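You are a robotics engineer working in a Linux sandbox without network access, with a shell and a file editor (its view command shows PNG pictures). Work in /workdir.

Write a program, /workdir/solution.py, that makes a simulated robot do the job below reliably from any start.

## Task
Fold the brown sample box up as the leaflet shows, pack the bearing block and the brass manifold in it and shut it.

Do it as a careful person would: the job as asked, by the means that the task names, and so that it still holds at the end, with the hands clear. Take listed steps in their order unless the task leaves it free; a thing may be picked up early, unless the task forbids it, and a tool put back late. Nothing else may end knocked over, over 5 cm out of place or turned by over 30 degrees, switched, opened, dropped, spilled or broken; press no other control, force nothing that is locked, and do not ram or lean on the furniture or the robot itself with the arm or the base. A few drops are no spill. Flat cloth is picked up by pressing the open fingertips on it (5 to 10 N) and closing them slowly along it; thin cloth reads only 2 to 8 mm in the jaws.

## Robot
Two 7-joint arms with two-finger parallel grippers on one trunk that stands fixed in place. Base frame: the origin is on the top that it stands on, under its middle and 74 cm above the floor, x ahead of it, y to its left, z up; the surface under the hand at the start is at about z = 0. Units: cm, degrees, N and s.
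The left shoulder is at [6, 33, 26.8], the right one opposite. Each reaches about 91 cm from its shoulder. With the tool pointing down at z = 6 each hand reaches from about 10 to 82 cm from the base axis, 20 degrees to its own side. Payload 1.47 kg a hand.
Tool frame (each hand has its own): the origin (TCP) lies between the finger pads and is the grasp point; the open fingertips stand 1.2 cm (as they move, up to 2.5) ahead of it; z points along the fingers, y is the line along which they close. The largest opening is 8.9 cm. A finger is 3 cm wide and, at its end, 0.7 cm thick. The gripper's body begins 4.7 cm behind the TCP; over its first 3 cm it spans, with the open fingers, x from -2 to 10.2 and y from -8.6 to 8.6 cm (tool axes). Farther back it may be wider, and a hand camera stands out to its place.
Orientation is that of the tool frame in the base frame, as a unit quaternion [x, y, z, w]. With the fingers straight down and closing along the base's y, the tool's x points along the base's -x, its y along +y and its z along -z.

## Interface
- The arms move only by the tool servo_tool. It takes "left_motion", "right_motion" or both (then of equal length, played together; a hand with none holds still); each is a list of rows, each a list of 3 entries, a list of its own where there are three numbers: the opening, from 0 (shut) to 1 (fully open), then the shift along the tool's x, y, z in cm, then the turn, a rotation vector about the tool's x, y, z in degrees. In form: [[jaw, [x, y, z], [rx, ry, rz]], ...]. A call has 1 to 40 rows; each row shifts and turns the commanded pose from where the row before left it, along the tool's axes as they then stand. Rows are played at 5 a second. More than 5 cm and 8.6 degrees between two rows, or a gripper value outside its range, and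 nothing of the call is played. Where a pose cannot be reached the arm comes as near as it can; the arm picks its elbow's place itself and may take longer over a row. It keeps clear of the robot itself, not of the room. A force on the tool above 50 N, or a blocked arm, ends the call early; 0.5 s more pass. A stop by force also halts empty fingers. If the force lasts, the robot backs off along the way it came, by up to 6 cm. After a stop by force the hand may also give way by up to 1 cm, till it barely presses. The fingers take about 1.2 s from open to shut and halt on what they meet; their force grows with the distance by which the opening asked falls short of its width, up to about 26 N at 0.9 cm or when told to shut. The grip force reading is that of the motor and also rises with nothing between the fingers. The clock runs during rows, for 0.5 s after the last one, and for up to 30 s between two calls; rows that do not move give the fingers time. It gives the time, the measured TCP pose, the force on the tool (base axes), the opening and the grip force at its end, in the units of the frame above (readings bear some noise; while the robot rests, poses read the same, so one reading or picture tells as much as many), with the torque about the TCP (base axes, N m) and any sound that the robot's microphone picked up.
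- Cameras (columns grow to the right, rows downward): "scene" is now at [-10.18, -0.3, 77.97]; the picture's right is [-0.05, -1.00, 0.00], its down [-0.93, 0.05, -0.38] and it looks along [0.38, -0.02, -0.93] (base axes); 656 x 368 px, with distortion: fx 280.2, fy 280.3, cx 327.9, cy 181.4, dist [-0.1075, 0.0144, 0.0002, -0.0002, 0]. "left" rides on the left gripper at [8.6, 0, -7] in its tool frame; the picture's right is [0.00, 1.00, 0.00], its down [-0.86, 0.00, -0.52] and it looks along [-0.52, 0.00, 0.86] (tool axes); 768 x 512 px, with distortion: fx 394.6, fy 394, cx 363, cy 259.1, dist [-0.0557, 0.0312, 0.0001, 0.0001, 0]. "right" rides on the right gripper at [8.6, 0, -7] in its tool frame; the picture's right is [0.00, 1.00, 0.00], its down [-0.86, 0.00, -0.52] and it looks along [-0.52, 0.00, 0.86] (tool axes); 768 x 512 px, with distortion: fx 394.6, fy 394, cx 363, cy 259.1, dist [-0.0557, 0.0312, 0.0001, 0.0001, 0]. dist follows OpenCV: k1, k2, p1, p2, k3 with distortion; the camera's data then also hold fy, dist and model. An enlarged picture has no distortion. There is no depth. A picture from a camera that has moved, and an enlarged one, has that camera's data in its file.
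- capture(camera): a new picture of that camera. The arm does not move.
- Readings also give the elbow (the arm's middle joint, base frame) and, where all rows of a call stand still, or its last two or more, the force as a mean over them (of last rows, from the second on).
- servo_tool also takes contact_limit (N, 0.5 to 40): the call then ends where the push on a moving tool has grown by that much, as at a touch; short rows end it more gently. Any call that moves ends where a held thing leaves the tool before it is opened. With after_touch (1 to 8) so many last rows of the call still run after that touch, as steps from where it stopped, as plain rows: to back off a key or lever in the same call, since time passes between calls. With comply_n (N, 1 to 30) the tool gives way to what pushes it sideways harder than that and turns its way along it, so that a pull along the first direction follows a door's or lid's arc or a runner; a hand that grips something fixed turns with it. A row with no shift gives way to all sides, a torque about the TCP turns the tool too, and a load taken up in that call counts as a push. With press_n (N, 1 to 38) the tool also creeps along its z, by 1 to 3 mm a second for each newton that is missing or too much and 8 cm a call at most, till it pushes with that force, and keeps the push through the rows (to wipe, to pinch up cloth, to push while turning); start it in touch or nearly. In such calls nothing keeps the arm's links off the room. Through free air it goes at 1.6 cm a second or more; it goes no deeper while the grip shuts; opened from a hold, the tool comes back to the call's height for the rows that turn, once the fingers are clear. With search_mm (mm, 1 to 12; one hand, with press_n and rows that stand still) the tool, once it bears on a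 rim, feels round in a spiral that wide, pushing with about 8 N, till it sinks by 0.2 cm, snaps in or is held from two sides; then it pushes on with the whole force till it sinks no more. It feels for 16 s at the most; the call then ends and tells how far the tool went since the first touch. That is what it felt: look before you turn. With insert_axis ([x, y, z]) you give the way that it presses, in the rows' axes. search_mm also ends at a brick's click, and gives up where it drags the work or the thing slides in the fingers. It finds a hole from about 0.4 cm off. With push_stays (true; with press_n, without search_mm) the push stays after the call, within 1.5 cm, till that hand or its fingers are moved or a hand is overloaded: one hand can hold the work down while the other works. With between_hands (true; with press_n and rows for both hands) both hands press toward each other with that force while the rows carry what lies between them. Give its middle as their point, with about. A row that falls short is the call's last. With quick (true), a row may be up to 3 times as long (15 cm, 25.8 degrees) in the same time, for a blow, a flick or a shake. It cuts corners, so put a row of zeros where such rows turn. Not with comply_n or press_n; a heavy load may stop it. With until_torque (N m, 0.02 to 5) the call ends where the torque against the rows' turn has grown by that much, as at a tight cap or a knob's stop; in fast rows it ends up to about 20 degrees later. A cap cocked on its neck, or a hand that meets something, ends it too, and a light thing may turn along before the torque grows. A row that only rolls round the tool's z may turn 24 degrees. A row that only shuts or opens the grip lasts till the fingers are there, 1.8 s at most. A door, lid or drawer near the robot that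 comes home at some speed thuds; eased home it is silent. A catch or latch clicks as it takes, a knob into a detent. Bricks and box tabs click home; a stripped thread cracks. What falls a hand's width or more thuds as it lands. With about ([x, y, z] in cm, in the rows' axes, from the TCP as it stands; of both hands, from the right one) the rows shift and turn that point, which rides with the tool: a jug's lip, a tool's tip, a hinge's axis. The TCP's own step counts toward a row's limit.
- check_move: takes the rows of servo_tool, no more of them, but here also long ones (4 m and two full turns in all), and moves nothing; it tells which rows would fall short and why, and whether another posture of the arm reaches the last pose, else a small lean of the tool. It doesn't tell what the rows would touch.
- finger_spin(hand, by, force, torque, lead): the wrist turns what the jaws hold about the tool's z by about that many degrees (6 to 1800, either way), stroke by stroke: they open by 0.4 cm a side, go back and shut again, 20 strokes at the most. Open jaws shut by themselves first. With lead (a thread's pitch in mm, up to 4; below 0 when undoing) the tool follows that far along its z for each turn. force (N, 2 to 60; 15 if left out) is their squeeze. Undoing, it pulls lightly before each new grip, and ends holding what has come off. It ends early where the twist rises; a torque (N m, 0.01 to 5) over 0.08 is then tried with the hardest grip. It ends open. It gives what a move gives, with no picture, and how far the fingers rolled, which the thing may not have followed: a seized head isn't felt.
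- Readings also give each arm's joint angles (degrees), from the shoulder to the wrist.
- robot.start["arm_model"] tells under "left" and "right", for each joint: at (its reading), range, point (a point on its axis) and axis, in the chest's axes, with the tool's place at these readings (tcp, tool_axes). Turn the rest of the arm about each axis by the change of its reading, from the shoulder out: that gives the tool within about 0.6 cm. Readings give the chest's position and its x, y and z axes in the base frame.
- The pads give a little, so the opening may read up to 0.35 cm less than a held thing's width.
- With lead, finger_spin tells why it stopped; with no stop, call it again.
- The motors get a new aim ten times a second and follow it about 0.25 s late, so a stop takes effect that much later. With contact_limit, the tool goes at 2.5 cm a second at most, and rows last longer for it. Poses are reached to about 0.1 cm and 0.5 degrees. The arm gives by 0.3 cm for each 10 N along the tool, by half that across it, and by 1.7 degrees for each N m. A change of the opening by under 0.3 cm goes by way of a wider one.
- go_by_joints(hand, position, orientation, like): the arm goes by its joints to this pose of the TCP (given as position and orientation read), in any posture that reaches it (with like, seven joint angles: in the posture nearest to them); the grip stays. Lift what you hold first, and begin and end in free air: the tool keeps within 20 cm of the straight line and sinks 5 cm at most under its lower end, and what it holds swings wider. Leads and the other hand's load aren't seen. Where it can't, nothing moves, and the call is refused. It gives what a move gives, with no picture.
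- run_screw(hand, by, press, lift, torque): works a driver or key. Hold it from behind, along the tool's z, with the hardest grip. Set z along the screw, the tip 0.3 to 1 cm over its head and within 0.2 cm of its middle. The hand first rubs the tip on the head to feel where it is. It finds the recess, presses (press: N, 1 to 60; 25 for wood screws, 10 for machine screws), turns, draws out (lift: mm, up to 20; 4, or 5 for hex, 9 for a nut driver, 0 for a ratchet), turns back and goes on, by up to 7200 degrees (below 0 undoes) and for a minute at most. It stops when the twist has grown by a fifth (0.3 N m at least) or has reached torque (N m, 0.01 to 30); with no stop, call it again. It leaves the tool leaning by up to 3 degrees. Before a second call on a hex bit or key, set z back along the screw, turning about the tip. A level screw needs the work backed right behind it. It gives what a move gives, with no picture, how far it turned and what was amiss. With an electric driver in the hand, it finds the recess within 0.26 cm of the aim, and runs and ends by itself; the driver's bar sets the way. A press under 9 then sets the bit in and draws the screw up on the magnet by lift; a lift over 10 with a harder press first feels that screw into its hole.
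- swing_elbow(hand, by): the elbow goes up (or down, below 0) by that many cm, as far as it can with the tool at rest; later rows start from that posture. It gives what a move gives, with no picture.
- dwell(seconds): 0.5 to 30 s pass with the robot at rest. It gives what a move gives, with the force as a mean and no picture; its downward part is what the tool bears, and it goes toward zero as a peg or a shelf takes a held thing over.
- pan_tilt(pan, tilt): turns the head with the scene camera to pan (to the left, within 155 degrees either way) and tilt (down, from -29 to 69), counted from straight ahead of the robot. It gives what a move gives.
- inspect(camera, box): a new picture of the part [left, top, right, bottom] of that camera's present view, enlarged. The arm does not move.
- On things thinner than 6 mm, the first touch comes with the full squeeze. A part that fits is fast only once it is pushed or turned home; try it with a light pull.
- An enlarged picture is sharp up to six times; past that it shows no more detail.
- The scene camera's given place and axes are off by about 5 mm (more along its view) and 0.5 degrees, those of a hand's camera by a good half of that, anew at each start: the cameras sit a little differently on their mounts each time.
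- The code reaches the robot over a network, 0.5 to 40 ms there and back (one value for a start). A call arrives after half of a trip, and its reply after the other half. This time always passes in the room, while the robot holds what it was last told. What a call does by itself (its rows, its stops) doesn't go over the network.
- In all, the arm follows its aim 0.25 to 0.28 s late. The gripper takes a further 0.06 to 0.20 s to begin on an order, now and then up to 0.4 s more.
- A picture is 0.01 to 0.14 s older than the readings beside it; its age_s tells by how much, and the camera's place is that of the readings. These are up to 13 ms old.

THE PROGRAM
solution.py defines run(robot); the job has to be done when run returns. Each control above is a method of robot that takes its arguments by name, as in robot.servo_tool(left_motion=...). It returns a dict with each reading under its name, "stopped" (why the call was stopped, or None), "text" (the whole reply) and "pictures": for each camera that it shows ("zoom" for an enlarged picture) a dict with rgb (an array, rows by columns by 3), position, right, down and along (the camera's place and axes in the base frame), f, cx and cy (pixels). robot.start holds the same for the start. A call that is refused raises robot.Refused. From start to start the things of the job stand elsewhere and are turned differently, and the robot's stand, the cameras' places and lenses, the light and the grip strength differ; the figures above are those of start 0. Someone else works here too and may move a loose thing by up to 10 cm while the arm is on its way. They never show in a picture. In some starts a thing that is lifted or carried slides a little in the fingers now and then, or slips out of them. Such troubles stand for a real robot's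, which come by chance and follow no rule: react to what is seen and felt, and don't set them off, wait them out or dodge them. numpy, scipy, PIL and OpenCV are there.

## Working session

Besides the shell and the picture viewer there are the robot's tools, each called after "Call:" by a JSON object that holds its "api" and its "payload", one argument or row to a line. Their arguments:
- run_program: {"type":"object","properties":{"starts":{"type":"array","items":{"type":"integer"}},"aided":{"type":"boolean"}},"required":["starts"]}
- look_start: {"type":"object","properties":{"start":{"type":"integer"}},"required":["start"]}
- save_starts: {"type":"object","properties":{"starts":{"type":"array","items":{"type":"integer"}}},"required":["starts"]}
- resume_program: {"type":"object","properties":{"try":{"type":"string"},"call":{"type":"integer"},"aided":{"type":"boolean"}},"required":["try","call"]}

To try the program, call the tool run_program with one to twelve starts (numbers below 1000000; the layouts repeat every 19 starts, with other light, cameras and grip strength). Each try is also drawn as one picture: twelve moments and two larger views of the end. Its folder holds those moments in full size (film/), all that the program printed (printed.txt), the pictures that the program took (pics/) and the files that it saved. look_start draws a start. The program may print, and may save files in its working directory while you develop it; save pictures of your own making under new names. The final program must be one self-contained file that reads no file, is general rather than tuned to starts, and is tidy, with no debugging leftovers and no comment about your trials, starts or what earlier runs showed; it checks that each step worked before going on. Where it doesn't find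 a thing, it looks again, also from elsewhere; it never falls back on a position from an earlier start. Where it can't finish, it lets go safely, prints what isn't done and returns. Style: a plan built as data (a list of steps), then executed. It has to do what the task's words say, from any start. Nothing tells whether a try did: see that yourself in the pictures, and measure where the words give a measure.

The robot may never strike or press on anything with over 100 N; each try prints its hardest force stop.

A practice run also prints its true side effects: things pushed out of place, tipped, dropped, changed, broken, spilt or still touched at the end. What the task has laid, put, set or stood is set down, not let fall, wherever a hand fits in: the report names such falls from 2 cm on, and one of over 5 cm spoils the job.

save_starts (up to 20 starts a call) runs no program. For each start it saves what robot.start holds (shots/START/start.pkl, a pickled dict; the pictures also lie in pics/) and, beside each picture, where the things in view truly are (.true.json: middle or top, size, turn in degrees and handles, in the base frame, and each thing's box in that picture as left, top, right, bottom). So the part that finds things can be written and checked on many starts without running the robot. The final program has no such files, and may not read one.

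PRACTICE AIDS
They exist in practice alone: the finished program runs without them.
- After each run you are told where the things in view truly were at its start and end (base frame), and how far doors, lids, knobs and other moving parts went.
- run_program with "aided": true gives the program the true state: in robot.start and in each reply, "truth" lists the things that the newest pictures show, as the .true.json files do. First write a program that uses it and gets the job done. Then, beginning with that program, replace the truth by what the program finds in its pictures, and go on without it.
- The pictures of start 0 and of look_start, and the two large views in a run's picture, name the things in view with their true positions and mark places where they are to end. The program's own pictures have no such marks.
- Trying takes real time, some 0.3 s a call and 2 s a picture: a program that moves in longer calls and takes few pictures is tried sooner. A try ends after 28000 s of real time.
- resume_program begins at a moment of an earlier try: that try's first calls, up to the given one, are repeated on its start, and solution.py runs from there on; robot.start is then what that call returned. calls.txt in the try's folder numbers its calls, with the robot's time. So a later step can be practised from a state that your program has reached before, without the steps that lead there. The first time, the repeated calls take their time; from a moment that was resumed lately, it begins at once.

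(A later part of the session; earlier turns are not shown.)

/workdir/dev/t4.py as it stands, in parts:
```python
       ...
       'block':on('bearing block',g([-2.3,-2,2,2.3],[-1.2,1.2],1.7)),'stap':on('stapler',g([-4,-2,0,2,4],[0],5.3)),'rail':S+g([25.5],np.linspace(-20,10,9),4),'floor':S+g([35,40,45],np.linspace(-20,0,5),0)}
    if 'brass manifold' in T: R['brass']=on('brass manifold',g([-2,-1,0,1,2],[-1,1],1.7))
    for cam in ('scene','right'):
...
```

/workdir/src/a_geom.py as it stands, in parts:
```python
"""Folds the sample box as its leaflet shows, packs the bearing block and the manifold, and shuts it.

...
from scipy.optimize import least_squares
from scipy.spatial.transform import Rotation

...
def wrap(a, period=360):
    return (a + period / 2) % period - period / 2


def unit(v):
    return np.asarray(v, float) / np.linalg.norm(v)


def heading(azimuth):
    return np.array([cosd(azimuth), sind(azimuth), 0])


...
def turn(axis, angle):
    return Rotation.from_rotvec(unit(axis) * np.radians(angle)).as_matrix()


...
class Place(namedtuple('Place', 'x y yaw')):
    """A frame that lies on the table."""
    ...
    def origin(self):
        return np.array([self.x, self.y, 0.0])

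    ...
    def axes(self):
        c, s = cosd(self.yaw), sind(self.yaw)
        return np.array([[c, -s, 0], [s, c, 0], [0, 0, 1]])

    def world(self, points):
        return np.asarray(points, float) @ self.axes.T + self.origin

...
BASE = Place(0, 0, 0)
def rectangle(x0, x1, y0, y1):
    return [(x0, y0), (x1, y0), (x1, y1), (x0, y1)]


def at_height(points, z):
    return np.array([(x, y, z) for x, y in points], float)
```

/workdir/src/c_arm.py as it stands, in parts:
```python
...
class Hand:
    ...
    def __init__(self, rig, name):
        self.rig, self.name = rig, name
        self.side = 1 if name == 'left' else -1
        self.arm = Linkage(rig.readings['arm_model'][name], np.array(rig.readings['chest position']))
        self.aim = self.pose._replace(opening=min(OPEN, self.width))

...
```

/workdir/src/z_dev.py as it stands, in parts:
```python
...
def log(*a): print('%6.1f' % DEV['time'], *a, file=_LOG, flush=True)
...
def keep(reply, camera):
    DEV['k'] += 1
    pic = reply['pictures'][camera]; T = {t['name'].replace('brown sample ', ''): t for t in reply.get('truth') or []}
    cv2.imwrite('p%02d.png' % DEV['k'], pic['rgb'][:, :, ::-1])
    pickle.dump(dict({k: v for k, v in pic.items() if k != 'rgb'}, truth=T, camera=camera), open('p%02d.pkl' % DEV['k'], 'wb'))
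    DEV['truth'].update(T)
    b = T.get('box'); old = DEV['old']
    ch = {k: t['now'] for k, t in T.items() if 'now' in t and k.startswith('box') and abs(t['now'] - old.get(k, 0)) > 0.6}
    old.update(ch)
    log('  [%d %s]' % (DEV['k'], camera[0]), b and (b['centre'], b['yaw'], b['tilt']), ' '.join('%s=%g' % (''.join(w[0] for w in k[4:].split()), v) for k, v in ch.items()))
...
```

View /workdir/v/a.png

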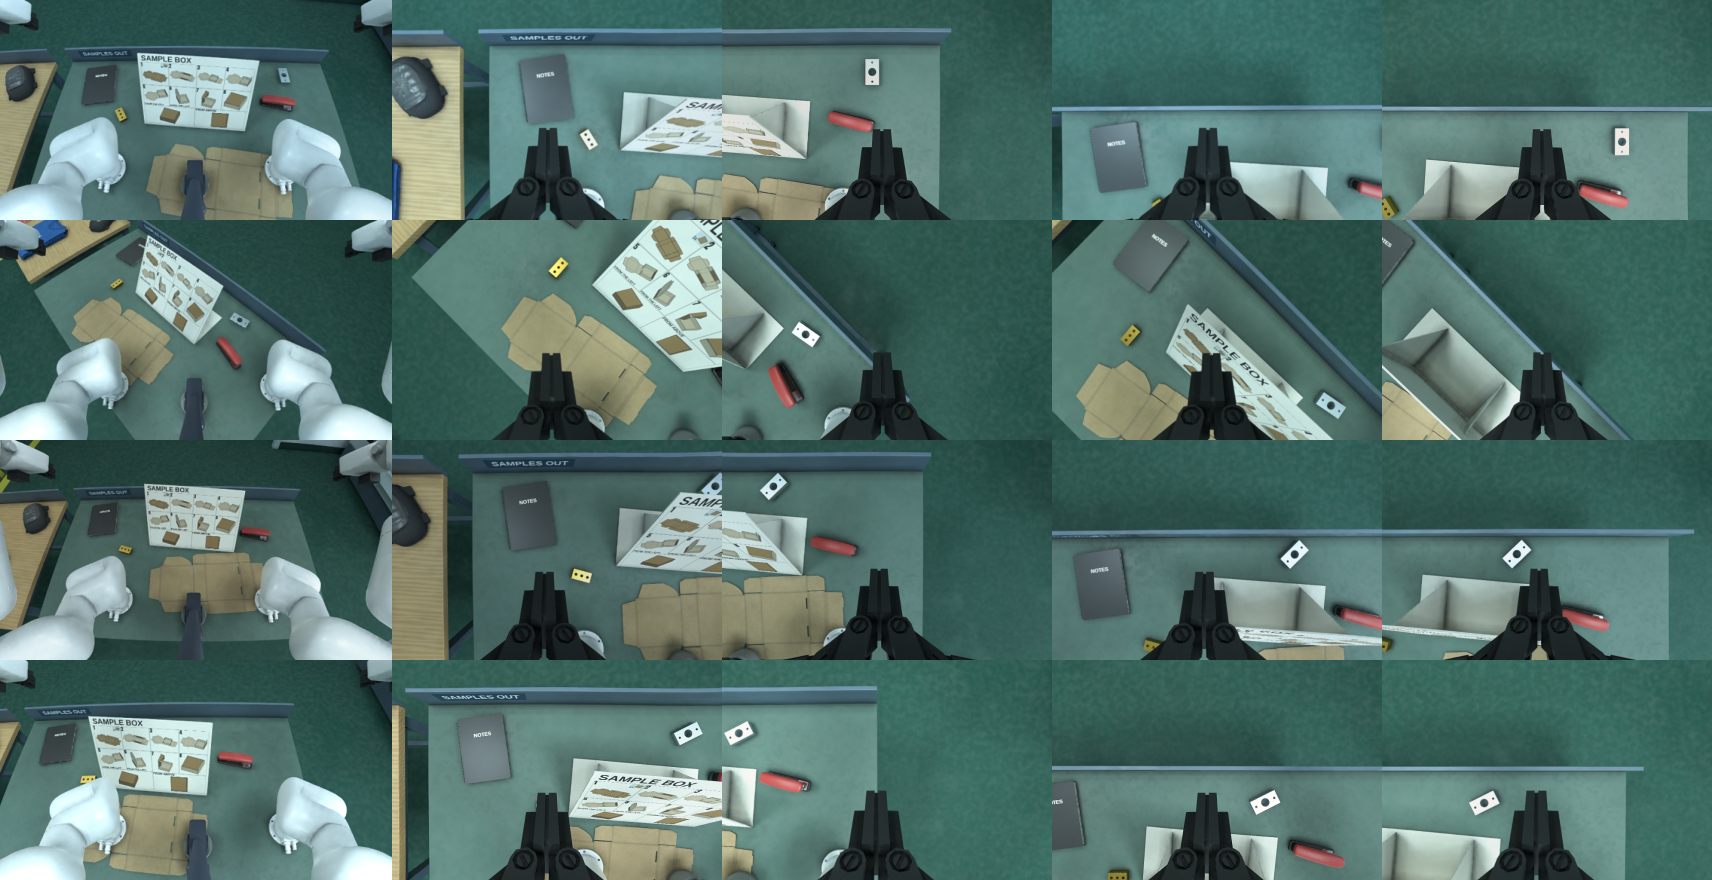

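```bash
cd /workdir
python3 - <<'E'
import pickle,glob,cv2,numpy as np
np.set_printoptions(precision=2,suppress=True,linewidth=200)
d=pickle.load(open('runs/055_start1/p02.pkl','rb')); print({k:v for k,v in d.items() if k!='truth'}); 
for k in ('leaflet','stapler','stapler arm','notebook','brass manifold'): print(d['truth'].get(k) or pickle.load(open('runs/055_start1/p01.pkl','rb'))['truth'].get(k))
def proj(d,P):
    v=(np.array(P)-d['position']); c=np.stack([v@d['right'],v@d['down'],v@d['along']],-1); x=c[...,:2]/c[...,2:]; r=(x**2).sum(-1,keepdims=True); k=d['dist']
    return x*(1+k[0]*r+k[1]*r*r)*[d['f'],d['fy']]+[d['cx'],d['cy']]
crops={n:[] for n in ('bearing block','brass manifold','stapler')}
for f in sorted(glob.glob('runs/055_*/p0?.pkl')):
    d=pickle.load(open(f,'rb')); im=cv2.imread(f[:-3]+'png')
    L=np.log(im[...,::-1].astype(float)+4); a=L[...,0]-L[...,1]; b=L[...,2]-L[...,1]; m=a<-0.15
    t=np.array([np.median(a[m]),np.median(b[m])])
    for n in crops:
        if n in d['truth']:
            T=d['truth'][n]; c=np.array(T['centre']); u=proj(d,c).astype(int)
            if 30<u[0]<im.shape[1]-30 and 30<u[1]<im.shape[0]-30:
                y=np.radians(T['yaw']); P=[c+[np.cos(y)*i-np.sin(y)*j,np.sin(y)*i+np.cos(y)*j,0.8 if n!='stapler' else 3.5] for i in (-2,-1,1,2) for j in (-1.1,1.1)]
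                q=proj(d,P).round().astype(int); v=np.median(np.stack([a,b],-1)[q[:,1],q[:,0]],0)-t
                cr=cv2.resize(im[u[1]-30:u[1]+30,u[0]-30:u[0]+30],(90,90)); cv2.putText(cr,'%.2f %.2f'%tuple(v),(0,10),0,0.38,(0,255,255),1); crops[n].append(cr)
rows=[]
for n,c in crops.items():
    c=c[:36] if n!='stapler' else c[:18]
    while len(c)%18: c.append(c[0]*0)
    rows+=[np.hstack(c[i:i+18]) for i in range(0,len(c),18)]
cv2.imwrite('v/a.png',np.vstack(rows))
E
```

```text
{'position': array([37.95, 44.94, 56.14]), 'right': array([-0., -1., -0.]), 'down': array([-1.,  0., -0.]), 'along': array([ 0.,  0., -1.]), 'f': 394.6, 'cx': 363.0, 'cy': 259.1, 'fy': 394.0, 'dist': array([-0.06,  0.03,  0.  ,  0.  ,  0.  ]), 'model': 'radial', 'age_s': 0.053, 'camera': 'left'}
None
None
{'name': 'stapler arm', 'centre': [34.5, -35.9, 4.1], 'handles': [[33.6, -39.9, 5.6]], 'moves': 'turns', 'axis': [0.97, -0.23, 0.0], 'pivot': [35.9, -30.3, 2.4], 'now': -0.0, 'shut_open': [0.0, 9.0]}
None
{'name': 'brass manifold', 'centre': [28.7, 32.1, 0.9], 'size': [6.0, 3.2, 1.7], 'yaw': -148.0, 'tilt': 0, 'foot_top_z': [0.0, 1.7]}
```

View /workdir/v/a.png

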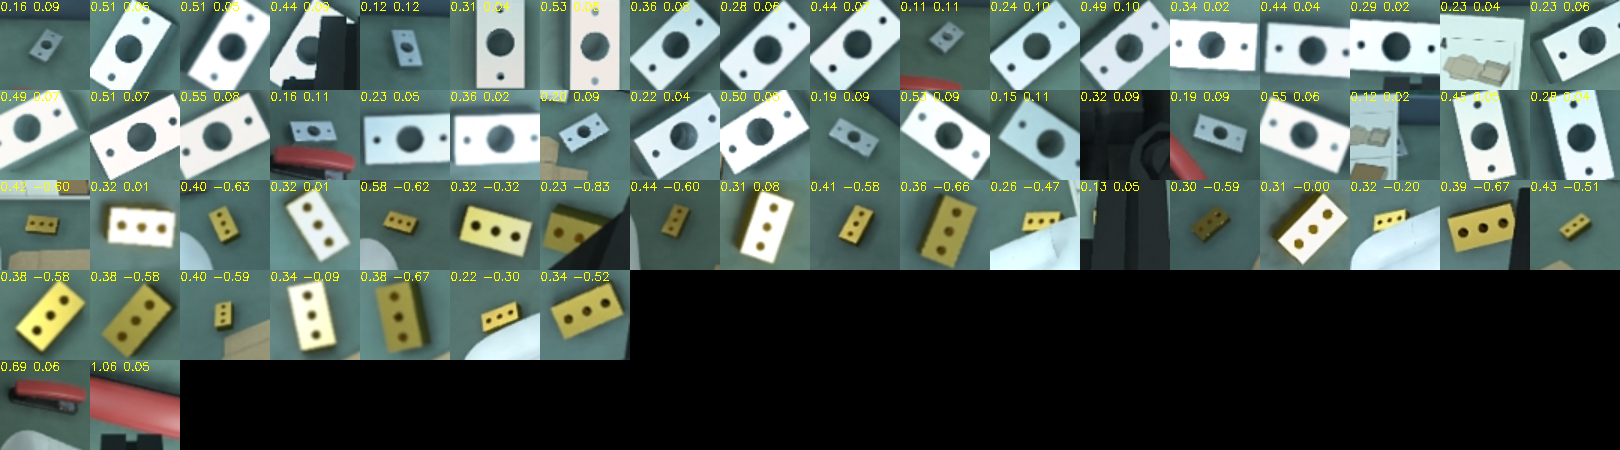

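```bash
cd /workdir; python3 - <<'E'
import pickle,glob,cv2,numpy as np
np.set_printoptions(precision=2,suppress=True,linewidth=200)
def proj(d,P):
    v=(np.array(P)-d['position']); c=np.stack([v@d['right'],v@d['down'],v@d['along']],-1); x=c[...,:2]/c[...,2:]; r=(x**2).sum(-1,keepdims=True); k=d['dist']
    return x*(1+k[0]*r+k[1]*r*r)*[d['f'],d['fy']]+[d['cx'],d['cy']]
g=np.mgrid[10:48:1.,-28:40:1.].reshape(2,-1).T; g=np.c_[g,np.zeros(len(g))]
def stat(d,im):
    L=np.log(im.astype(float)+4); a=L[...,0]-L[...,1]; b=L[...,2]-L[...,1]
    q=proj(d,g).round().astype(int); q=q[(q>=0).all(1)&(q[:,0]<im.shape[1])&(q[:,1]<im.shape[0])]
    v=np.stack([a,b,im[...,1]],-1)[q[:,1],q[:,0]]; w=v[(v[:,0]<-0.15)&(v[:,2]>45)&(v[:,2]<190)]
    c=v[(v[:,0]>-0.1)&(v[:,1]<-0.1)&(v[:,2]>45)]
    return '%4d %s %s'%(len(w),np.median(w,0) if len(w) else '',np.median(c,0) if len(c)>20 else '')
for s in (0,1,6,10,16):
    for k in (1,2,3,4,5):
        f='runs/055_start%d/p%02d.pkl'%(s,k); d=pickle.load(open(f,'rb')); print(s,k,stat(d,cv2.imread(f[:-3]+'png')[...,::-1]))
import os
for r in sorted(glob.glob('runs/0[2-5]*_start13'))[::4]:
    fs=sorted(glob.glob(r+'/p??.pkl'))
    for f in fs[::max(1,len(fs)//3)][:3]:
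        d=pickle.load(open(f,'rb')); print(f[5:],d['position'],stat(d,d['rgb']))
E
```

```text
0 1 1536 [ -0.33  -0.04 109.  ] [  0.02  -0.21 140.  ]
0 2  756 [ -0.3   -0.01 131.5 ] [  0.02  -0.19 153.  ]
0 3 1243 [ -0.35  -0.03 131.  ] [ -0.01  -0.19 165.  ]
0 4  710 [ -0.3   -0.01 129.  ] 
0 5  565 [ -0.32  -0.02 148.  ] 
1 1 1181 [ -0.35  -0.02 104.  ] [ -0.01  -0.21 121.  ]
1 2 1262 [ -0.34  -0.01 139.  ] [ -0.03  -0.18 164.  ]
1 3  635 [ -0.29  -0.05 125.  ] [  0.04  -0.21 155.  ]
1 4  932 [ -0.33  -0.01 132.  ] 
1 5  532 [ -0.29  -0.05 129.  ] [  0.03  -0.72 144.  ]
6 1 1318 [ -0.32  -0.05 109.  ] [  0.01  -0.23 141.  ]
6 2  630 [ -0.33  -0.08 122.  ] [  0.    -0.25 153.  ]
6 3 1095 [ -0.31  -0.06 124.  ] 
6 4  421 [ -0.33  -0.08 113.  ] [  0.    -0.26 144.  ]
6 5  507 [ -0.21  -0.05 117.  ] [  0.01  -0.23 177.  ]
10 1  780 [-0.29 -0.06 94.  ] [  0.04  -0.24 122.  ]
10 2  830 [ -0.31  -0.03 102.  ] [  0.01  -0.22 129.  ]
10 3  198 [ -0.32  -0.05 102.  ] [  0.01  -0.22 139.  ]
10 4  347 [ -0.31  -0.03 124.  ] [  0.01  -0.2  150.5 ]
10 5  365 [ -0.33  -0.05 128.  ] [  0.01  -0.2  152.  ]
16 1  922 [ -0.33  -0.05 113.  ] [  0.02  -0.23 152.  ]
16 2  708 [ -0.31  -0.06 127.  ] [  0.03  -0.22 163.  ]
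16 3 1036 [ -0.31  -0.06 145.  ] [  0.02  -0.22 185.  ]
16 4  744 [ -0.3   -0.05 120.  ] 
16 5  583 [ -0.31  -0.06 133.  ] 
020_start13/p01.pkl [-9.56 -0.94 78.53] 1013 [ -0.27  -0.06 117.  ] [  0.06  -0.24 135.  ]
020_start13/p03.pkl [-9.56 -0.94 78.53]  870 [ -0.27  -0.06 117.  ] [  0.06  -0.24 136.  ]
020_start13/p05.pkl [-9.56 -0.94 78.53]  820 [ -0.27  -0.06 116.  ] [  0.06  -0.24 137.  ]
024_start13/p01.pkl [ 35.56 -21.74  18.17]  303 [ -0.29  -0.05 118.  ] [  0.04  -0.25 126.  ]
024_start13/p05.pkl [ 16.39 -16.7   18.41]  163 [ -0.3   -0.06 120.  ] [  0.04  -0.24 139.  ]
024_start13/p09.pkl [ 37.2  -21.65  17.4 ]  250 [ -0.29  -0.04 132.  ] [  0.04  -0.24 149.  ]
028_start13/p01.pkl [ 37.44 -21.7   13.11]  209 [ -0.28  -0.04 126.  ] [  0.04  -0.24 146.  ]
028_start13/p07.pkl [ 36.97 -16.57  17.94]  419 [ -0.28  -0.04 131.  ] [  0.07  -0.3  116.  ]
028_start13/p13.pkl [ 36.48 -10.28  12.78]  278 [ -0.27  -0.04 131.  ] [  0.06  -0.28 121.  ]
032_start13/p01.pkl [ 33.37 -25.03  31.36]  678 [ -0.3   -0.06 112.  ] [  0.03  -0.24 146.  ]
032_start13/p08.pkl [36.67  8.37 13.04]  179 [-0.3  -0.07 97.  ] [  0.01  -0.23 134.  ]
032_start13/p15.pkl [17.29  6.8  13.14]  222 [ -0.29  -0.05 124.  ] [  0.02  -0.25 127.  ]
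036_start13/p01.pkl [ 15.58 -16.27  18.24]  219 [ -0.28  -0.05 136.  ] [  0.05  -0.25 139.  ]
036_start13/p08.pkl [ 36.14 -24.27  16.3 ]  422 [ -0.28  -0.05 137.  ] [ 0.09 -0.32 95.  ]
036_start13/p15.pkl [ 35.97 -10.3   13.47]  295 [ -0.26  -0.04 161.  ] [  0.06  -0.27 140.  ]
040_start13/p01.pkl [35.71 -8.89 20.31]  363 [ -0.27  -0.04 161.  ] [  0.05  -0.26 147.  ]
040_start13/p06.pkl [35.75 -9.41 12.36]  193 [ -0.27  -0.04 148.  ] [  0.06  -0.28 134.  ]
040_start13/p11.pkl [ 35.79 -10.54  10.44]  239 [ -0.26  -0.04 158.  ] [  0.05  -0.25 140.  ]
044_start13/p01.pkl [40.2  17.94 23.65] 1078 [ -0.32  -0.05 122.  ] [  0.01  -0.25 103.5 ]
044_start13/p04.pkl [20.24 16.45 11.25]  281 [ -0.31  -0.05 128.  ] [  0.03  -0.26 114.  ]
044_start13/p07.pkl [35.16  0.71 20.9 ]  407 [ -0.33  -0.05 140.  ] [  0.03  -0.26 118.  ]
048_start13/p01.pkl [40.22 17.93 23.65]  990 [ -0.32  -0.04 140.  ] [  0.02  -0.25 119.  ]
048_start13/p04.pkl [14.18 16.44 12.8 ]  253 [ -0.31  -0.05 126.  ] [  0.02  -0.24 143.  ]
048_start13/p07.pkl [35.23 18.76 23.63]  859 [ -0.32  -0.04 131.  ] [  0.01  -0.23 147.  ]
053_start13/p01.pkl [36.85  0.86 26.91]  838 [ -0.3   -0.05 158.  ] [  0.04  -0.25 144.  ]
053_start13/p03.pkl [ 34.93 -18.9   21.73]  277 [ -0.29  -0.06 108.  ] [  0.05  -0.25 124.  ]
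053_start13/p05.pkl [ 39.05 -30.86   8.62]  538 [ -0.28  -0.05 162.  ] [  0.06  -0.29 134.  ]
```

```bash
cd /workdir; cat > src/b_vision.py <<'E'
# ---------------------------------------------------------------- the things

Panel = namedtuple('Panel', 'outline parent hinge out', defaults=[None, (0, 0), 0])


class Shape:
    """Flat convex panels of one colour. Each hinges on its parent and lies toward the azimuth out when flat."""

    def __init__(self, colour, panels, low, high, period=360):
        self.colour, self.panels, self.period = colour, panels, period
        self.corners, self.rims = {}, {}
        for name, panel in panels.items():
            self.corners[name] = np.vstack([at_height(panel.outline, z) for z in (low, high)])
            ends = at_height(panel.outline, 0)
            rim = [(a + part * (b - a), unit(b - a)) for a, b in zip(ends, np.roll(ends, 1, axis=0))
                   for part in np.linspace(0, 1, int(np.linalg.norm(b - a) / 0.8) + 2)[1:-1]]
            points, along = np.array(rim).transpose(1, 0, 2)
            self.rims[name] = np.stack([points + low * Z, points + high * Z, points + low * Z + 0.1 * along], axis=1)

    def posed(self, parts, place, angles):
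        """Points given for each flat panel, where they lie with the hinges at these angles."""
        frames = {None: (place.axes, place.origin)}
        for name, panel in self.panels.items():
            R, shift = frames[panel.parent]
            if angles.get(name):
                hinge, swing = np.r_[panel.hinge, CARD / 2], turn(heading(panel.out - 90), angles[name])
                R, shift = R @ swing, shift + R @ (hinge - swing @ hinge)
            frames[name] = R, shift
        return [parts[name] @ frames[name][0].T + frames[name][1] for name in parts]


class Thing:
    """A shape where it was last seen; home is where it was first found."""

    def __init__(self, name, shape, angles=()):
        self.name, self.shape, self.angles = name, shape, dict(angles)
        self.place = self.home = None

    def corners(self, place=None):
        return self.shape.posed(self.shape.corners, place or self.place, self.angles)

    def rim(self, place=None, angles=None):
        return np.vstack(self.shape.posed(self.shape.rims, place or self.place, angles or self.angles))


def blank_panels():
    panels = {
        'bottom': Panel(rectangle(-8.65, 8.65, -8.15, 8.15)),
        'front': Panel(rectangle(-8.45, 8.45, -13.7, -8.15), 'bottom', (0, -8.15), -90),
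        'strip': Panel(rectangle(-8.35, 8.35, -14.4, -13.7), 'front', (0, -13.7), -90),
        'inner': Panel([(-7.95, -19.6), (7.95, -19.6), (8.3, -14.4), (-8.3, -14.4)], 'strip', (0, -14.4), -90),
        'back': Panel(rectangle(-8.1, 8.1, 8.15, 13.7), 'bottom', (0, 8.15), 90),
        'lid': Panel(rectangle(-8.2, 8.2, 13.7, 28.9), 'back', (0, 13.7), 90),
        'flap': Panel([(-7.55, 28.9), (7.55, 28.9), (6.4, 33.4), (-6.4, 33.4)], 'lid', (0, 28.9), 90)}
    ear = np.array([(8.8, 7.85), (13.75, 7.85), (13.75, 12), (12.75, 13.9), (8.8, 13.9)])
    wing = np.array([(8.2, 14.4), (10.2, 15.3), (11.9, 17.3), (12.65, 19.5), (12.65, 26.4), (8.2, 28.1)])
    for side, s in (('far', 1), ('near', -1)):
        panels[f'{side} wall'] = Panel(rectangle(8.65 * s, 13.9 * s, -8.1, 8.1), 'bottom', (8.65 * s, 0), 90 - 90 * s)
        panels[f'{side} wing'] = Panel(wing * (s, 1), 'lid', (8.2 * s, 0), 90 - 90 * s)
        for end, e in (('back', 1), ('front', -1)):
            panels[f'{side} {end} ear'] = Panel(ear * (s, e), f'{side} wall', (0, 7.85 * e), 90 * e)
    return panels


def brick(colour, length, width, low, high):
    return Shape(colour, {'body': Panel(rectangle(-length / 2, length / 2, -width / 2, width / 2))}, low, high, 180)


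CARD = 0.3
BLANK = Shape('card', blank_panels(), 0, CARD)
BLOCK = brick('pale', 8.4, 4.4, 0, 1.7)
MANIFOLD = brick('pale', 6.0, 3.2, 0, 1.7)
STAPLER = brick('red', 14.6, 3.4, 3.4, 5.2)
RAIL = brick('blue', 1.5, 100, 0, 8)
LEAFLET = Shape('pale', {'foot': Panel(rectangle(-9.5, 9.7, -21, 21)),
                         'board': Panel(rectangle(-9.5, 21, -21, 21), 'foot', (-9.5, 0))}, 0, CARD)


# ---------------------------------------------------------------- seeing

def ramp(value, zero, one):
    return np.clip((value - zero) / (one - zero), 0, 1)


def sample(image, pixels):
    u, v = (np.float32(np.atleast_2d(pixels[..., i])) for i in (0, 1))
    return cv2.remap(image, u, v, cv2.INTER_LINEAR).reshape(pixels.shape[:-1])


class Camera:
    """What is learnt of a camera: the table's tint in it, and how it sits on its mount (shift and turn)."""

    def __init__(self, name):
        self.name, self.tint, self.mount = name, None, np.zeros(6)
        self.trust = 0.2 if name == 'scene' else 1.0


class View:
    """One picture. For each colour, its score is 1 where that shows, -1 on its background and 0 where neither does."""

    def __init__(self, camera, picture):
        self.camera, self.position = camera, np.array(picture['position'])
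        self.axes = np.column_stack([picture['right'], picture['down'], picture['along']])
        self.focal, self.centre = np.array([picture['f'], picture['fy']]), np.array([picture['cx'], picture['cy']])
        self.distortion = picture['dist'][:2]
        rgb = cv2.GaussianBlur(np.float32(picture['rgb']), (0, 0), 0.7)
        logs = np.log(rgb + 4)
        tints = logs[..., ::2] - logs[..., 1:2]
        if camera.tint is None:
            near = at_height(product(range(10, 45), range(-25, 35)), 0)
            seen = sample(np.dstack([tints, rgb[..., 1]])[..., 0].copy(), self.project(near)), sample(tints[..., 1].copy(), self.project(near))
            seen = np.transpose(seen)
            camera.tint = np.median(seen[(seen[:, 0] < -0.2) & (seen[:, 0] > -0.45)], axis=0)
        red, blue = (tints - camera.tint).transpose(2, 0, 1)
        lit, glare = ramp(rgb.max(axis=2), 35, 50), ramp(rgb[..., 1], 220, 240)
        brownish = lit * ramp(np.abs(blue + 0.55 * np.maximum(red, 0) + 0.03), 0.16, 0.11) * (1 - glare)
        card = brownish * ramp(red, 0.05, 0.29)
        ground = lit * ramp(np.hypot(np.maximum(red, 0), blue), 0.13, 0.05)
        crimson = ramp(red, 0.5, 0.7) * ramp(blue, -0.3, -0.2) * lit
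        steel = ramp(blue - 0.7 * red, 0.06, 0.12) * ramp(blue, 0.05, 0.1) * lit
        others = np.maximum.reduce([ground, card, crimson, steel])
        self.scores = {'card': 2 * card - brownish, 'pale': ramp(rgb[..., 1], 45, 70) * (1 - others) - others,
                       'red': 2 * crimson - 1, 'blue': steel - ground, 'table': ground * ramp(red, -0.14, -0.08)}

    def project(self, points, mount=None):
        mount = self.camera.mount if mount is None else mount
        local = (points - self.position) @ (self.axes @ Rotation.from_rotvec(np.radians(mount[3:])).as_matrix()) - mount[:3]
        flat = np.clip(local[..., :2] / np.maximum(local[..., 2:], 0.5), -4, 4)
        radius = np.minimum((flat ** 2).sum(axis=-1, keepdims=True), 2.5)
        return flat * (1 + radius * (self.distortion[0] + radius * self.distortion[1])) * self.focal + self.centre

    def cover(self, rims):
        """Which pixels these panels would fill."""
        mask = np.zeros(self.scores['card'].shape, np.float32)
        for rim in rims:
            cv2.fillConvexPoly(mask, cv2.convexHull(np.int32(16 * self.project(rim.reshape(-1, 3)))), 1, shift=4)
        return mask

    def silhouette(self, thing, angles=None):
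        shape, angles = thing.shape, angles or thing.angles
        rims = shape.posed(shape.rims, thing.place, angles)
        corners = shape.posed(shape.corners, thing.place, angles)
        return self.cover(np.vstack([rim[:, :2].reshape(-1, 3), ends]) for rim, ends in zip(rims, corners))

    def edges(self, thing, reach):
        """For the points of the thing's rim that lie on its silhouette, the edge found within reach of each."""
        rim, mask = thing.rim(), self.silhouette(thing)
        low, high, ahead = self.project(rim).transpose(1, 0, 2)
        normal = (ahead - low)[:, ::-1] * (1, -1)
        normal /= np.linalg.norm(normal, axis=1, keepdims=True) + 1e-9
        middle, spare = (low + high) / 2, np.abs(((high - low) * normal).sum(axis=1, keepdims=True)) / 2 + 2
        outward = sample(mask, middle - spare * normal) - sample(mask, middle + spare * normal)
        normal *= np.sign(outward)[:, None]
        face = np.int32(((high - low) * normal).sum(axis=1) > 0)
        pixel = np.where(face[:, None], high, low)
        inside = ((pixel > 6) & (pixel < np.array(mask.shape[::-1]) - 6)).all(axis=1)
        index = np.flatnonzero((np.abs(outward) > 0.9) & inside)
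        if len(index) == 0:
            return Edges(index, index, np.zeros((0, 2)), np.zeros((0, 2)), np.zeros(0), 0, 0)
        face, pixel, normal = face[index], pixel[index], normal[index]
        size = (rim[index, 0] - self.position) @ self.axes[:, 2] / self.focal[0]
        span = int(np.clip(reach / np.median(size), 2, 50))
        steps = np.arange(-span - 3, span + 4)
        profile = sample(self.scores[thing.shape.colour], pixel[:, None] + steps[:, None] * normal[:, None])
        window = np.lib.stride_tricks.sliding_window_view(profile, 7, axis=1)
        step = window[..., :2].mean(axis=2) - window[..., 5:].mean(axis=2)
        best = (step - 0.4 * np.abs(steps[3:-3]) / span).argmax(axis=1)
        rows = np.arange(len(index))
        offset = best - span + window[rows, best, 1:6].sum(axis=1) / 2
        found = step[rows, best] > 1.3
        right = found & (np.abs(offset) * size < 0.25 + size)
        wrong = ~right & ((profile[:, 0] < -0.5) | (profile[:, -1] > 0.5))
        return Edges(index[found], face[found], (pixel + offset[:, None] * normal)[found], normal[found],
                     size[found], right.sum(), wrong.sum())


Edges = namedtuple('Edges', 'index face pixel normal size right wrong')


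def fit(thing, views, hinges=(), cameras=(), reaches=(1.5, 0.8, 0.4)):
    """Lays the thing's silhouette on the edges in the views by its place, these hinges and these cameras' mounts.

    Returns the share of the silhouette that agrees with the views, 0 if too little of it shows.
    """
    def unpack(values):
        mounts = dict(zip(cameras, values[3 + len(hinges):].reshape(-1, 6)))
        return Place(*values[:3]), {**thing.angles, **dict(zip(hinges, values[3:]))}, mounts

    def misses(values):
        place, angles, mounts = unpack(values)
        rim = thing.rim(place, angles)
        return np.concatenate([(values - prior) * stiffness] + [
            ((view.project(rim[e.index, e.face], mounts.get(view.camera)) - e.pixel) * e.normal).sum(axis=1)
            * e.size * view.camera.trust for view, e in zip(views, edges)])

    values = np.concatenate([thing.place, [thing.angles.get(name, 0) for name in hinges]] + [c.mount for c in cameras])
    stiffness = np.r_[0.05, 0.05, 0.02, np.full(len(hinges), 0.004), np.full(6 * len(cameras), 0.3)]
    prior = np.r_[values[:3 + len(hinges)], np.zeros(6 * len(cameras))]
    for reach in reaches:
        edges = [view.edges(thing, reach) for view in views]
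        values = least_squares(misses, values, loss='soft_l1', f_scale=0.08, x_scale=0.05 / np.minimum(stiffness, 0.05), max_nfev=6).x
        thing.place, thing.angles, mounts = unpack(values)
        for camera, mount in mounts.items():
            camera.mount = mount
    edges = [view.edges(thing, 0.4) for view in views]
    right, wrong = (sum(getattr(e, count) * view.camera.trust for view, e in zip(views, edges)) for count in ('right', 'wrong'))
    return right / (right + wrong) if sum(e.right for e in edges) >= min(30, 0.4 * len(thing.rim())) else 0


def guess_hinge(thing, views, hinge, angles):
    """Sets the hinge to that of the angles at which the silhouette covers the thing's colour best."""
    def cover(angle):
        return sum(np.vdot(view.silhouette(thing, {**thing.angles, hinge: angle}), view.scores[thing.shape.colour])
                   for view in views) - 2 * abs(angle - thing.angles.get(hinge, 0))
    thing.angles[hinge] = max(angles, key=cover)


def footprint(corners, grid, margin=0.0):
    """Which points of the grid lie under these convex parts, or within a margin of them."""
    covered = np.zeros(grid.shape[:-1], bool)
    for part in corners:
        sides = ConvexHull(part[:, :2], qhull_options='QJ').equations
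        covered |= (grid[..., :2] @ sides[:, :2].T + sides[:, 2]).max(axis=-1) < margin
    return covered


def grid_of(x0, x1, y0, y1, pitch):
    x, y = np.meshgrid(np.arange(x0, x1, pitch), np.arange(y0, y1, pitch), indexing='ij')
    return np.dstack([x, y, 0 * x])


def search(thing, views, area, yaws, hidden=()):
    """The place in the area (x0, x1, y0, y1) where a view shows the thing's colour best with its background around."""
    corners = thing.corners(BASE)
    radius = max(np.linalg.norm(part[:, :2], axis=1).max() for part in corners)
    pitch = 0.6 if radius < 10 else 1.2
    around = grid_of(-radius - 3, radius + 3, -radius - 3, radius + 3, 0.4)
    ring = around[footprint(corners, around, 2.2 * pitch) & ~footprint(corners, around, 1.4 * pitch)]
    rims = thing.shape.posed(thing.shape.rims, BASE, thing.angles)
    tops = [rim[:, 1] for rim in rims]
    body = np.vstack([top - 0.2 * (top - top.mean(axis=0)) for top in tops])
    pick = np.random.default_rng(0).permutation
    body, ring = pick(body)[:70], pick(ring)[:70]
    points, weights = np.vstack([body, ring]), np.r_[np.full(len(body), 1 / len(body)), np.full(len(ring), -1 / len(ring))]
    levels = np.round(points[:, 2] / 1.7) * 1.7
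    pad = int(radius / pitch) + 5
    grid = grid_of(area[0] - pad * pitch, area[1] + pad * pitch, area[2] - pad * pitch, area[3] + pad * pitch, pitch)
    rows, columns = np.array(grid.shape[:2]) - 2 * pad
    best = -np.inf, None
    for view in views:
        score = view.scores[thing.shape.colour].copy()
        for other in hidden:
            score[cv2.dilate(view.silhouette(other), np.ones((5, 5))) > 0] = 0
        plans = {z: sample(score, view.project(grid + z * Z)) for z in set(levels)}
        for yaw in yaws:
            total = np.zeros((rows, columns), np.float32)
            cells = np.int32(np.round(Place(0, 0, yaw).world(points)[:, :2] / pitch)) + pad
            for (i, j), z, weight in zip(cells, levels, np.float32(weights)):
                total += weight * plans[z][i:i + rows, j:j + columns]
            i, j = np.unravel_index(total.argmax(), total.shape)
            if total[i, j] > best[0]:
                best = total[i, j], Place(*grid[i + pad, j + pad, :2], yaw)
    return best


E
sed -i 's/^from scipy.spatial.transform import Rotation/from scipy.spatial import ConvexHull\nfrom scipy.spatial.transform import Rotation/' src/a_geom.py
cat > dev/vlib.py <<'E'
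import pickle,glob,time,sys,os
exec(open('/workdir/src/a_geom.py').read()+open('/workdir/src/b_vision.py').read())
np.set_printoptions(precision=2,suppress=True,linewidth=200)
def load(f,cams):
    d=pickle.load(open(f,'rb'))
    if 'rgb' not in d: d['rgb']=cv2.imread(f[:-3]+'png')[...,::-1]
    name=d.get('camera') or ('scene' if d['rgb'].shape[1]==656 else 'hand')
    T=d['truth']
    if isinstance(T,list): T={t['name'].replace('brown sample ',''):t for t in T}
    v=View(cams.setdefault(name,Camera(name)),d); v.rgb=np.ascontiguousarray(d['rgb'][...,::-1]); v.truth=T or {}
    return v
def truth(s):
    T={}
    for f in glob.glob('/workdir/shots/%d/pics/*.true.json'%(s%19)):
        import json
        T.update({t['name'].replace('brown sample ',''):t for t in json.load(open(f))['things']})
    return T
def draw(v,things,zoom=1):
    im=cv2.resize(v.rgb,None,fx=zoom,fy=zoom)
    for t in things:
        if t.place is None: continue
        m=cv2.resize(v.silhouette(t),None,fx=zoom,fy=zoom)>0.5
        c,_=cv2.findContours(np.uint8(m),cv2.RETR_LIST,cv2.CHAIN_APPROX_NONE); cv2.drawContours(im,c,-1,(255,0,255),1)
    return im
def sheet(ims,n=2,h=380):
    ims=[cv2.resize(i,(int(h*1.5),h),interpolation=cv2.INTER_AREA) for i in ims]
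    while len(ims)%n: ims.append(ims[0]*0)
    cv2.imwrite('/workdir/v/a.png',np.vstack([np.hstack(ims[i:i+n]) for i in range(0,len(ims),n)]))
def err(t,T,key,dy=0):
    if key not in T or t.place is None: return 'n/a'
    c=T[key]['centre']; return '%5.2f %5.2f %5.1f'%(t.place.x-c[0],t.place.y-c[1],wrap(t.place.yaw-T[key].get('yaw',0)-dy,t.shape.period))
E
cat > dev/tv1.py <<'E'
exec(open('/workdir/dev/vlib.py').read())
for s in map(int,sys.argv[1:]):
    cams={}; t0=time.time(); V=[load('/workdir/runs/055_start%d/p%02d.pkl'%(s,k),cams) for k in range(1,6)]
    T=truth(s); [T.update(v.truth) for v in V]; out='%2d '%s
    box,leaf,rail,blk,man,stp=things=[Thing('box',BLANK),Thing('leaflet',LEAFLET,{'board':60}),Thing('rail',RAIL),Thing('bearing block',BLOCK),Thing('brass manifold',MANIFOLD),Thing('stapler',STAPLER)]
    A=(-10,70,-65,65)
    for t,views,yaws,hid in ((leaf,V[:1],range(-75,76,6),()),(rail,V[:1],range(-75,76,3),()),(box,V[:1],range(-180,180,6),[leaf]),(stp,V,range(0,180,12),()),(blk,V,range(0,180,15),[leaf]),(man,V,range(0,180,15),[leaf,blk])):
        sc,t.place=search(t,views,A,yaws,hid); q=fit(t,V,reaches=(2.5,1.5,0.8,0.4) if t in (leaf,rail,box) else (1.2,0.6,0.4))
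        out+='| %s %.2f q%.2f %s '%(t.name[:3],sc,q,err(t,T,t.name,90*(t is leaf)) if t is not rail else '%.2f %.1f'%(t.place.origin@heading(t.place.yaw),t.place.yaw))
    print(out,'%.1fs'%(time.time()-t0))
sheet([draw(v,things) for v in V],3)
E
python3 dev/tv1.py 0 2 5 6 7 8 9 10 11 14 16 1
```

```text
 0 | lea 0.97 q0.16  1.58  0.02 -14.1 | rai 1.21 q0.74 60.31 0.3 | box 1.23 q0.86  0.41  0.07  -0.3 | sta 1.28 q0.64 -0.13  0.12  -2.4 | bea 1.84 q0.61 -0.38  0.36  -0.1 | bra 1.84 q1.00 -0.13  0.55   1.2  0.9s
 2 | lea 0.94 q0.91 -0.21 -0.64   0.2 | rai 1.12 q0.00 47.00 -12.3 | box 1.60 q0.78  0.26 -0.46   0.0 | sta 1.72 q0.81  0.08  0.33  -1.2 | bea 1.98 q0.98 -0.34 -0.40   0.4 | bra 1.57 q0.34 -0.02  0.49 -18.6  0.9s
 5 | lea 1.01 q0.90  0.18  0.16  -0.2 | rai 1.07 q0.00 52.28 -5.8 | box 1.38 q0.85  0.48 -0.07   0.0 | sta 1.54 q0.45  0.47  0.34  -2.0 | bea 1.91 q0.64  0.44  0.19  -3.0 | bra 1.63 q0.90 -0.02  0.41  -0.2  0.8s
 6 | lea 1.24 q0.95 -0.01 -0.32   0.2 | rai 1.27 q0.79 50.88 -45.1 | box 1.72 q0.82  0.19 -0.28   0.9 | sta 1.26 q0.42 n/a | bea 1.89 q0.81  0.11 -0.21   0.2 | bra 1.88 q1.00 -0.23 -0.17  -0.3  0.8s
 7 | lea 1.22 q0.95 -0.17  0.31   1.2 | rai 1.19 q0.60 50.04 -45.8 | box 1.70 q0.79  0.23  0.43   0.5 | sta 1.27 q0.70  0.80  0.18  -1.3 | bea 1.86 q0.60  0.15  0.10  -0.2 | bra 1.77 q1.00 -0.16  0.33   0.3  0.8s
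 8 | lea 0.94 q0.16 -35.74 -48.67  66.0 | rai 1.10 q0.94 65.50 -0.0 | box 1.57 q0.90 -0.05 -0.22   0.1 | sta 1.54 q0.60 -0.06  0.34  -1.7 | bea 2.00 q0.86 -0.13 -0.22  -0.2 | bra 1.25 q0.55 -15.26 -13.91  88.0  0.9s
 9 | lea 1.05 q0.93  0.51 -0.07   0.2 | rai 1.00 q0.85 66.09 -0.1 | box 1.47 q0.85  0.77 -0.02  -0.7 | sta 1.54 q0.57  0.43 -0.36  -1.3 | bea 1.89 q0.84  0.51  0.25  -1.0 | bra 1.81 q0.94  0.54 -0.26  -2.1  0.9s
10 | lea 0.95 q0.47 -1.21 -13.36  -0.3 | rai 1.02 q0.08 59.79 -5.1 | box 1.54 q0.64  0.23 -0.07   1.0 | sta 1.68 q0.87  0.28  0.47   0.1 | bea 1.96 q0.85 -0.08 -0.24  -0.4 | bra 1.70 q0.73 -0.04  0.58  10.4  0.8s
11 | lea 0.95 q0.35 -50.76 -52.80  -7.7 | rai 1.08 q0.00 57.40 -0.8 | box 1.60 q0.80  0.39  0.31  -0.3 | sta 1.75 q0.91  0.19  0.51  -1.3 | bea 1.95 q0.96 -0.04 -0.04   0.3 | bra 1.72 q0.51  0.84 -0.73  19.2  0.8s
14 | lea 0.88 q0.99 -0.32  0.03   0.2 | rai 1.13 q0.93 65.56 -0.0 | box 1.32 q0.81  0.15  0.02   0.6 | sta 1.72 q0.97  0.05  0.31  -0.8 | bea 1.98 q0.80 -0.03  0.12  -0.3 | bra 1.89 q1.00 -0.12 -0.03   0.3  0.8s
16 | lea 0.98 q0.11  1.42 -0.68 -17.3 | rai 1.54 q0.00 57.20 0.0 | box 1.04 q0.68  0.09 -0.58  -0.8 | sta 1.34 q0.49  0.43  1.80  -2.6 | bea 1.98 q0.46 -0.51  0.52  -0.1 | bra 1.33 q0.47 11.36 -47.61  -6.1  0.8s
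 1 | lea 1.00 q0.09  8.90 -16.37  76.7 | rai 1.28 q0.99 60.80 -0.2 | box 1.46 q0.78  0.46 -0.12   0.4 | sta 1.65 q0.94  0.26  0.03  -1.6 | bea 1.98 q1.00  0.14 -0.56   0.6 | bra 1.74 q0.96  0.17 -0.57   4.3  0.8s
```

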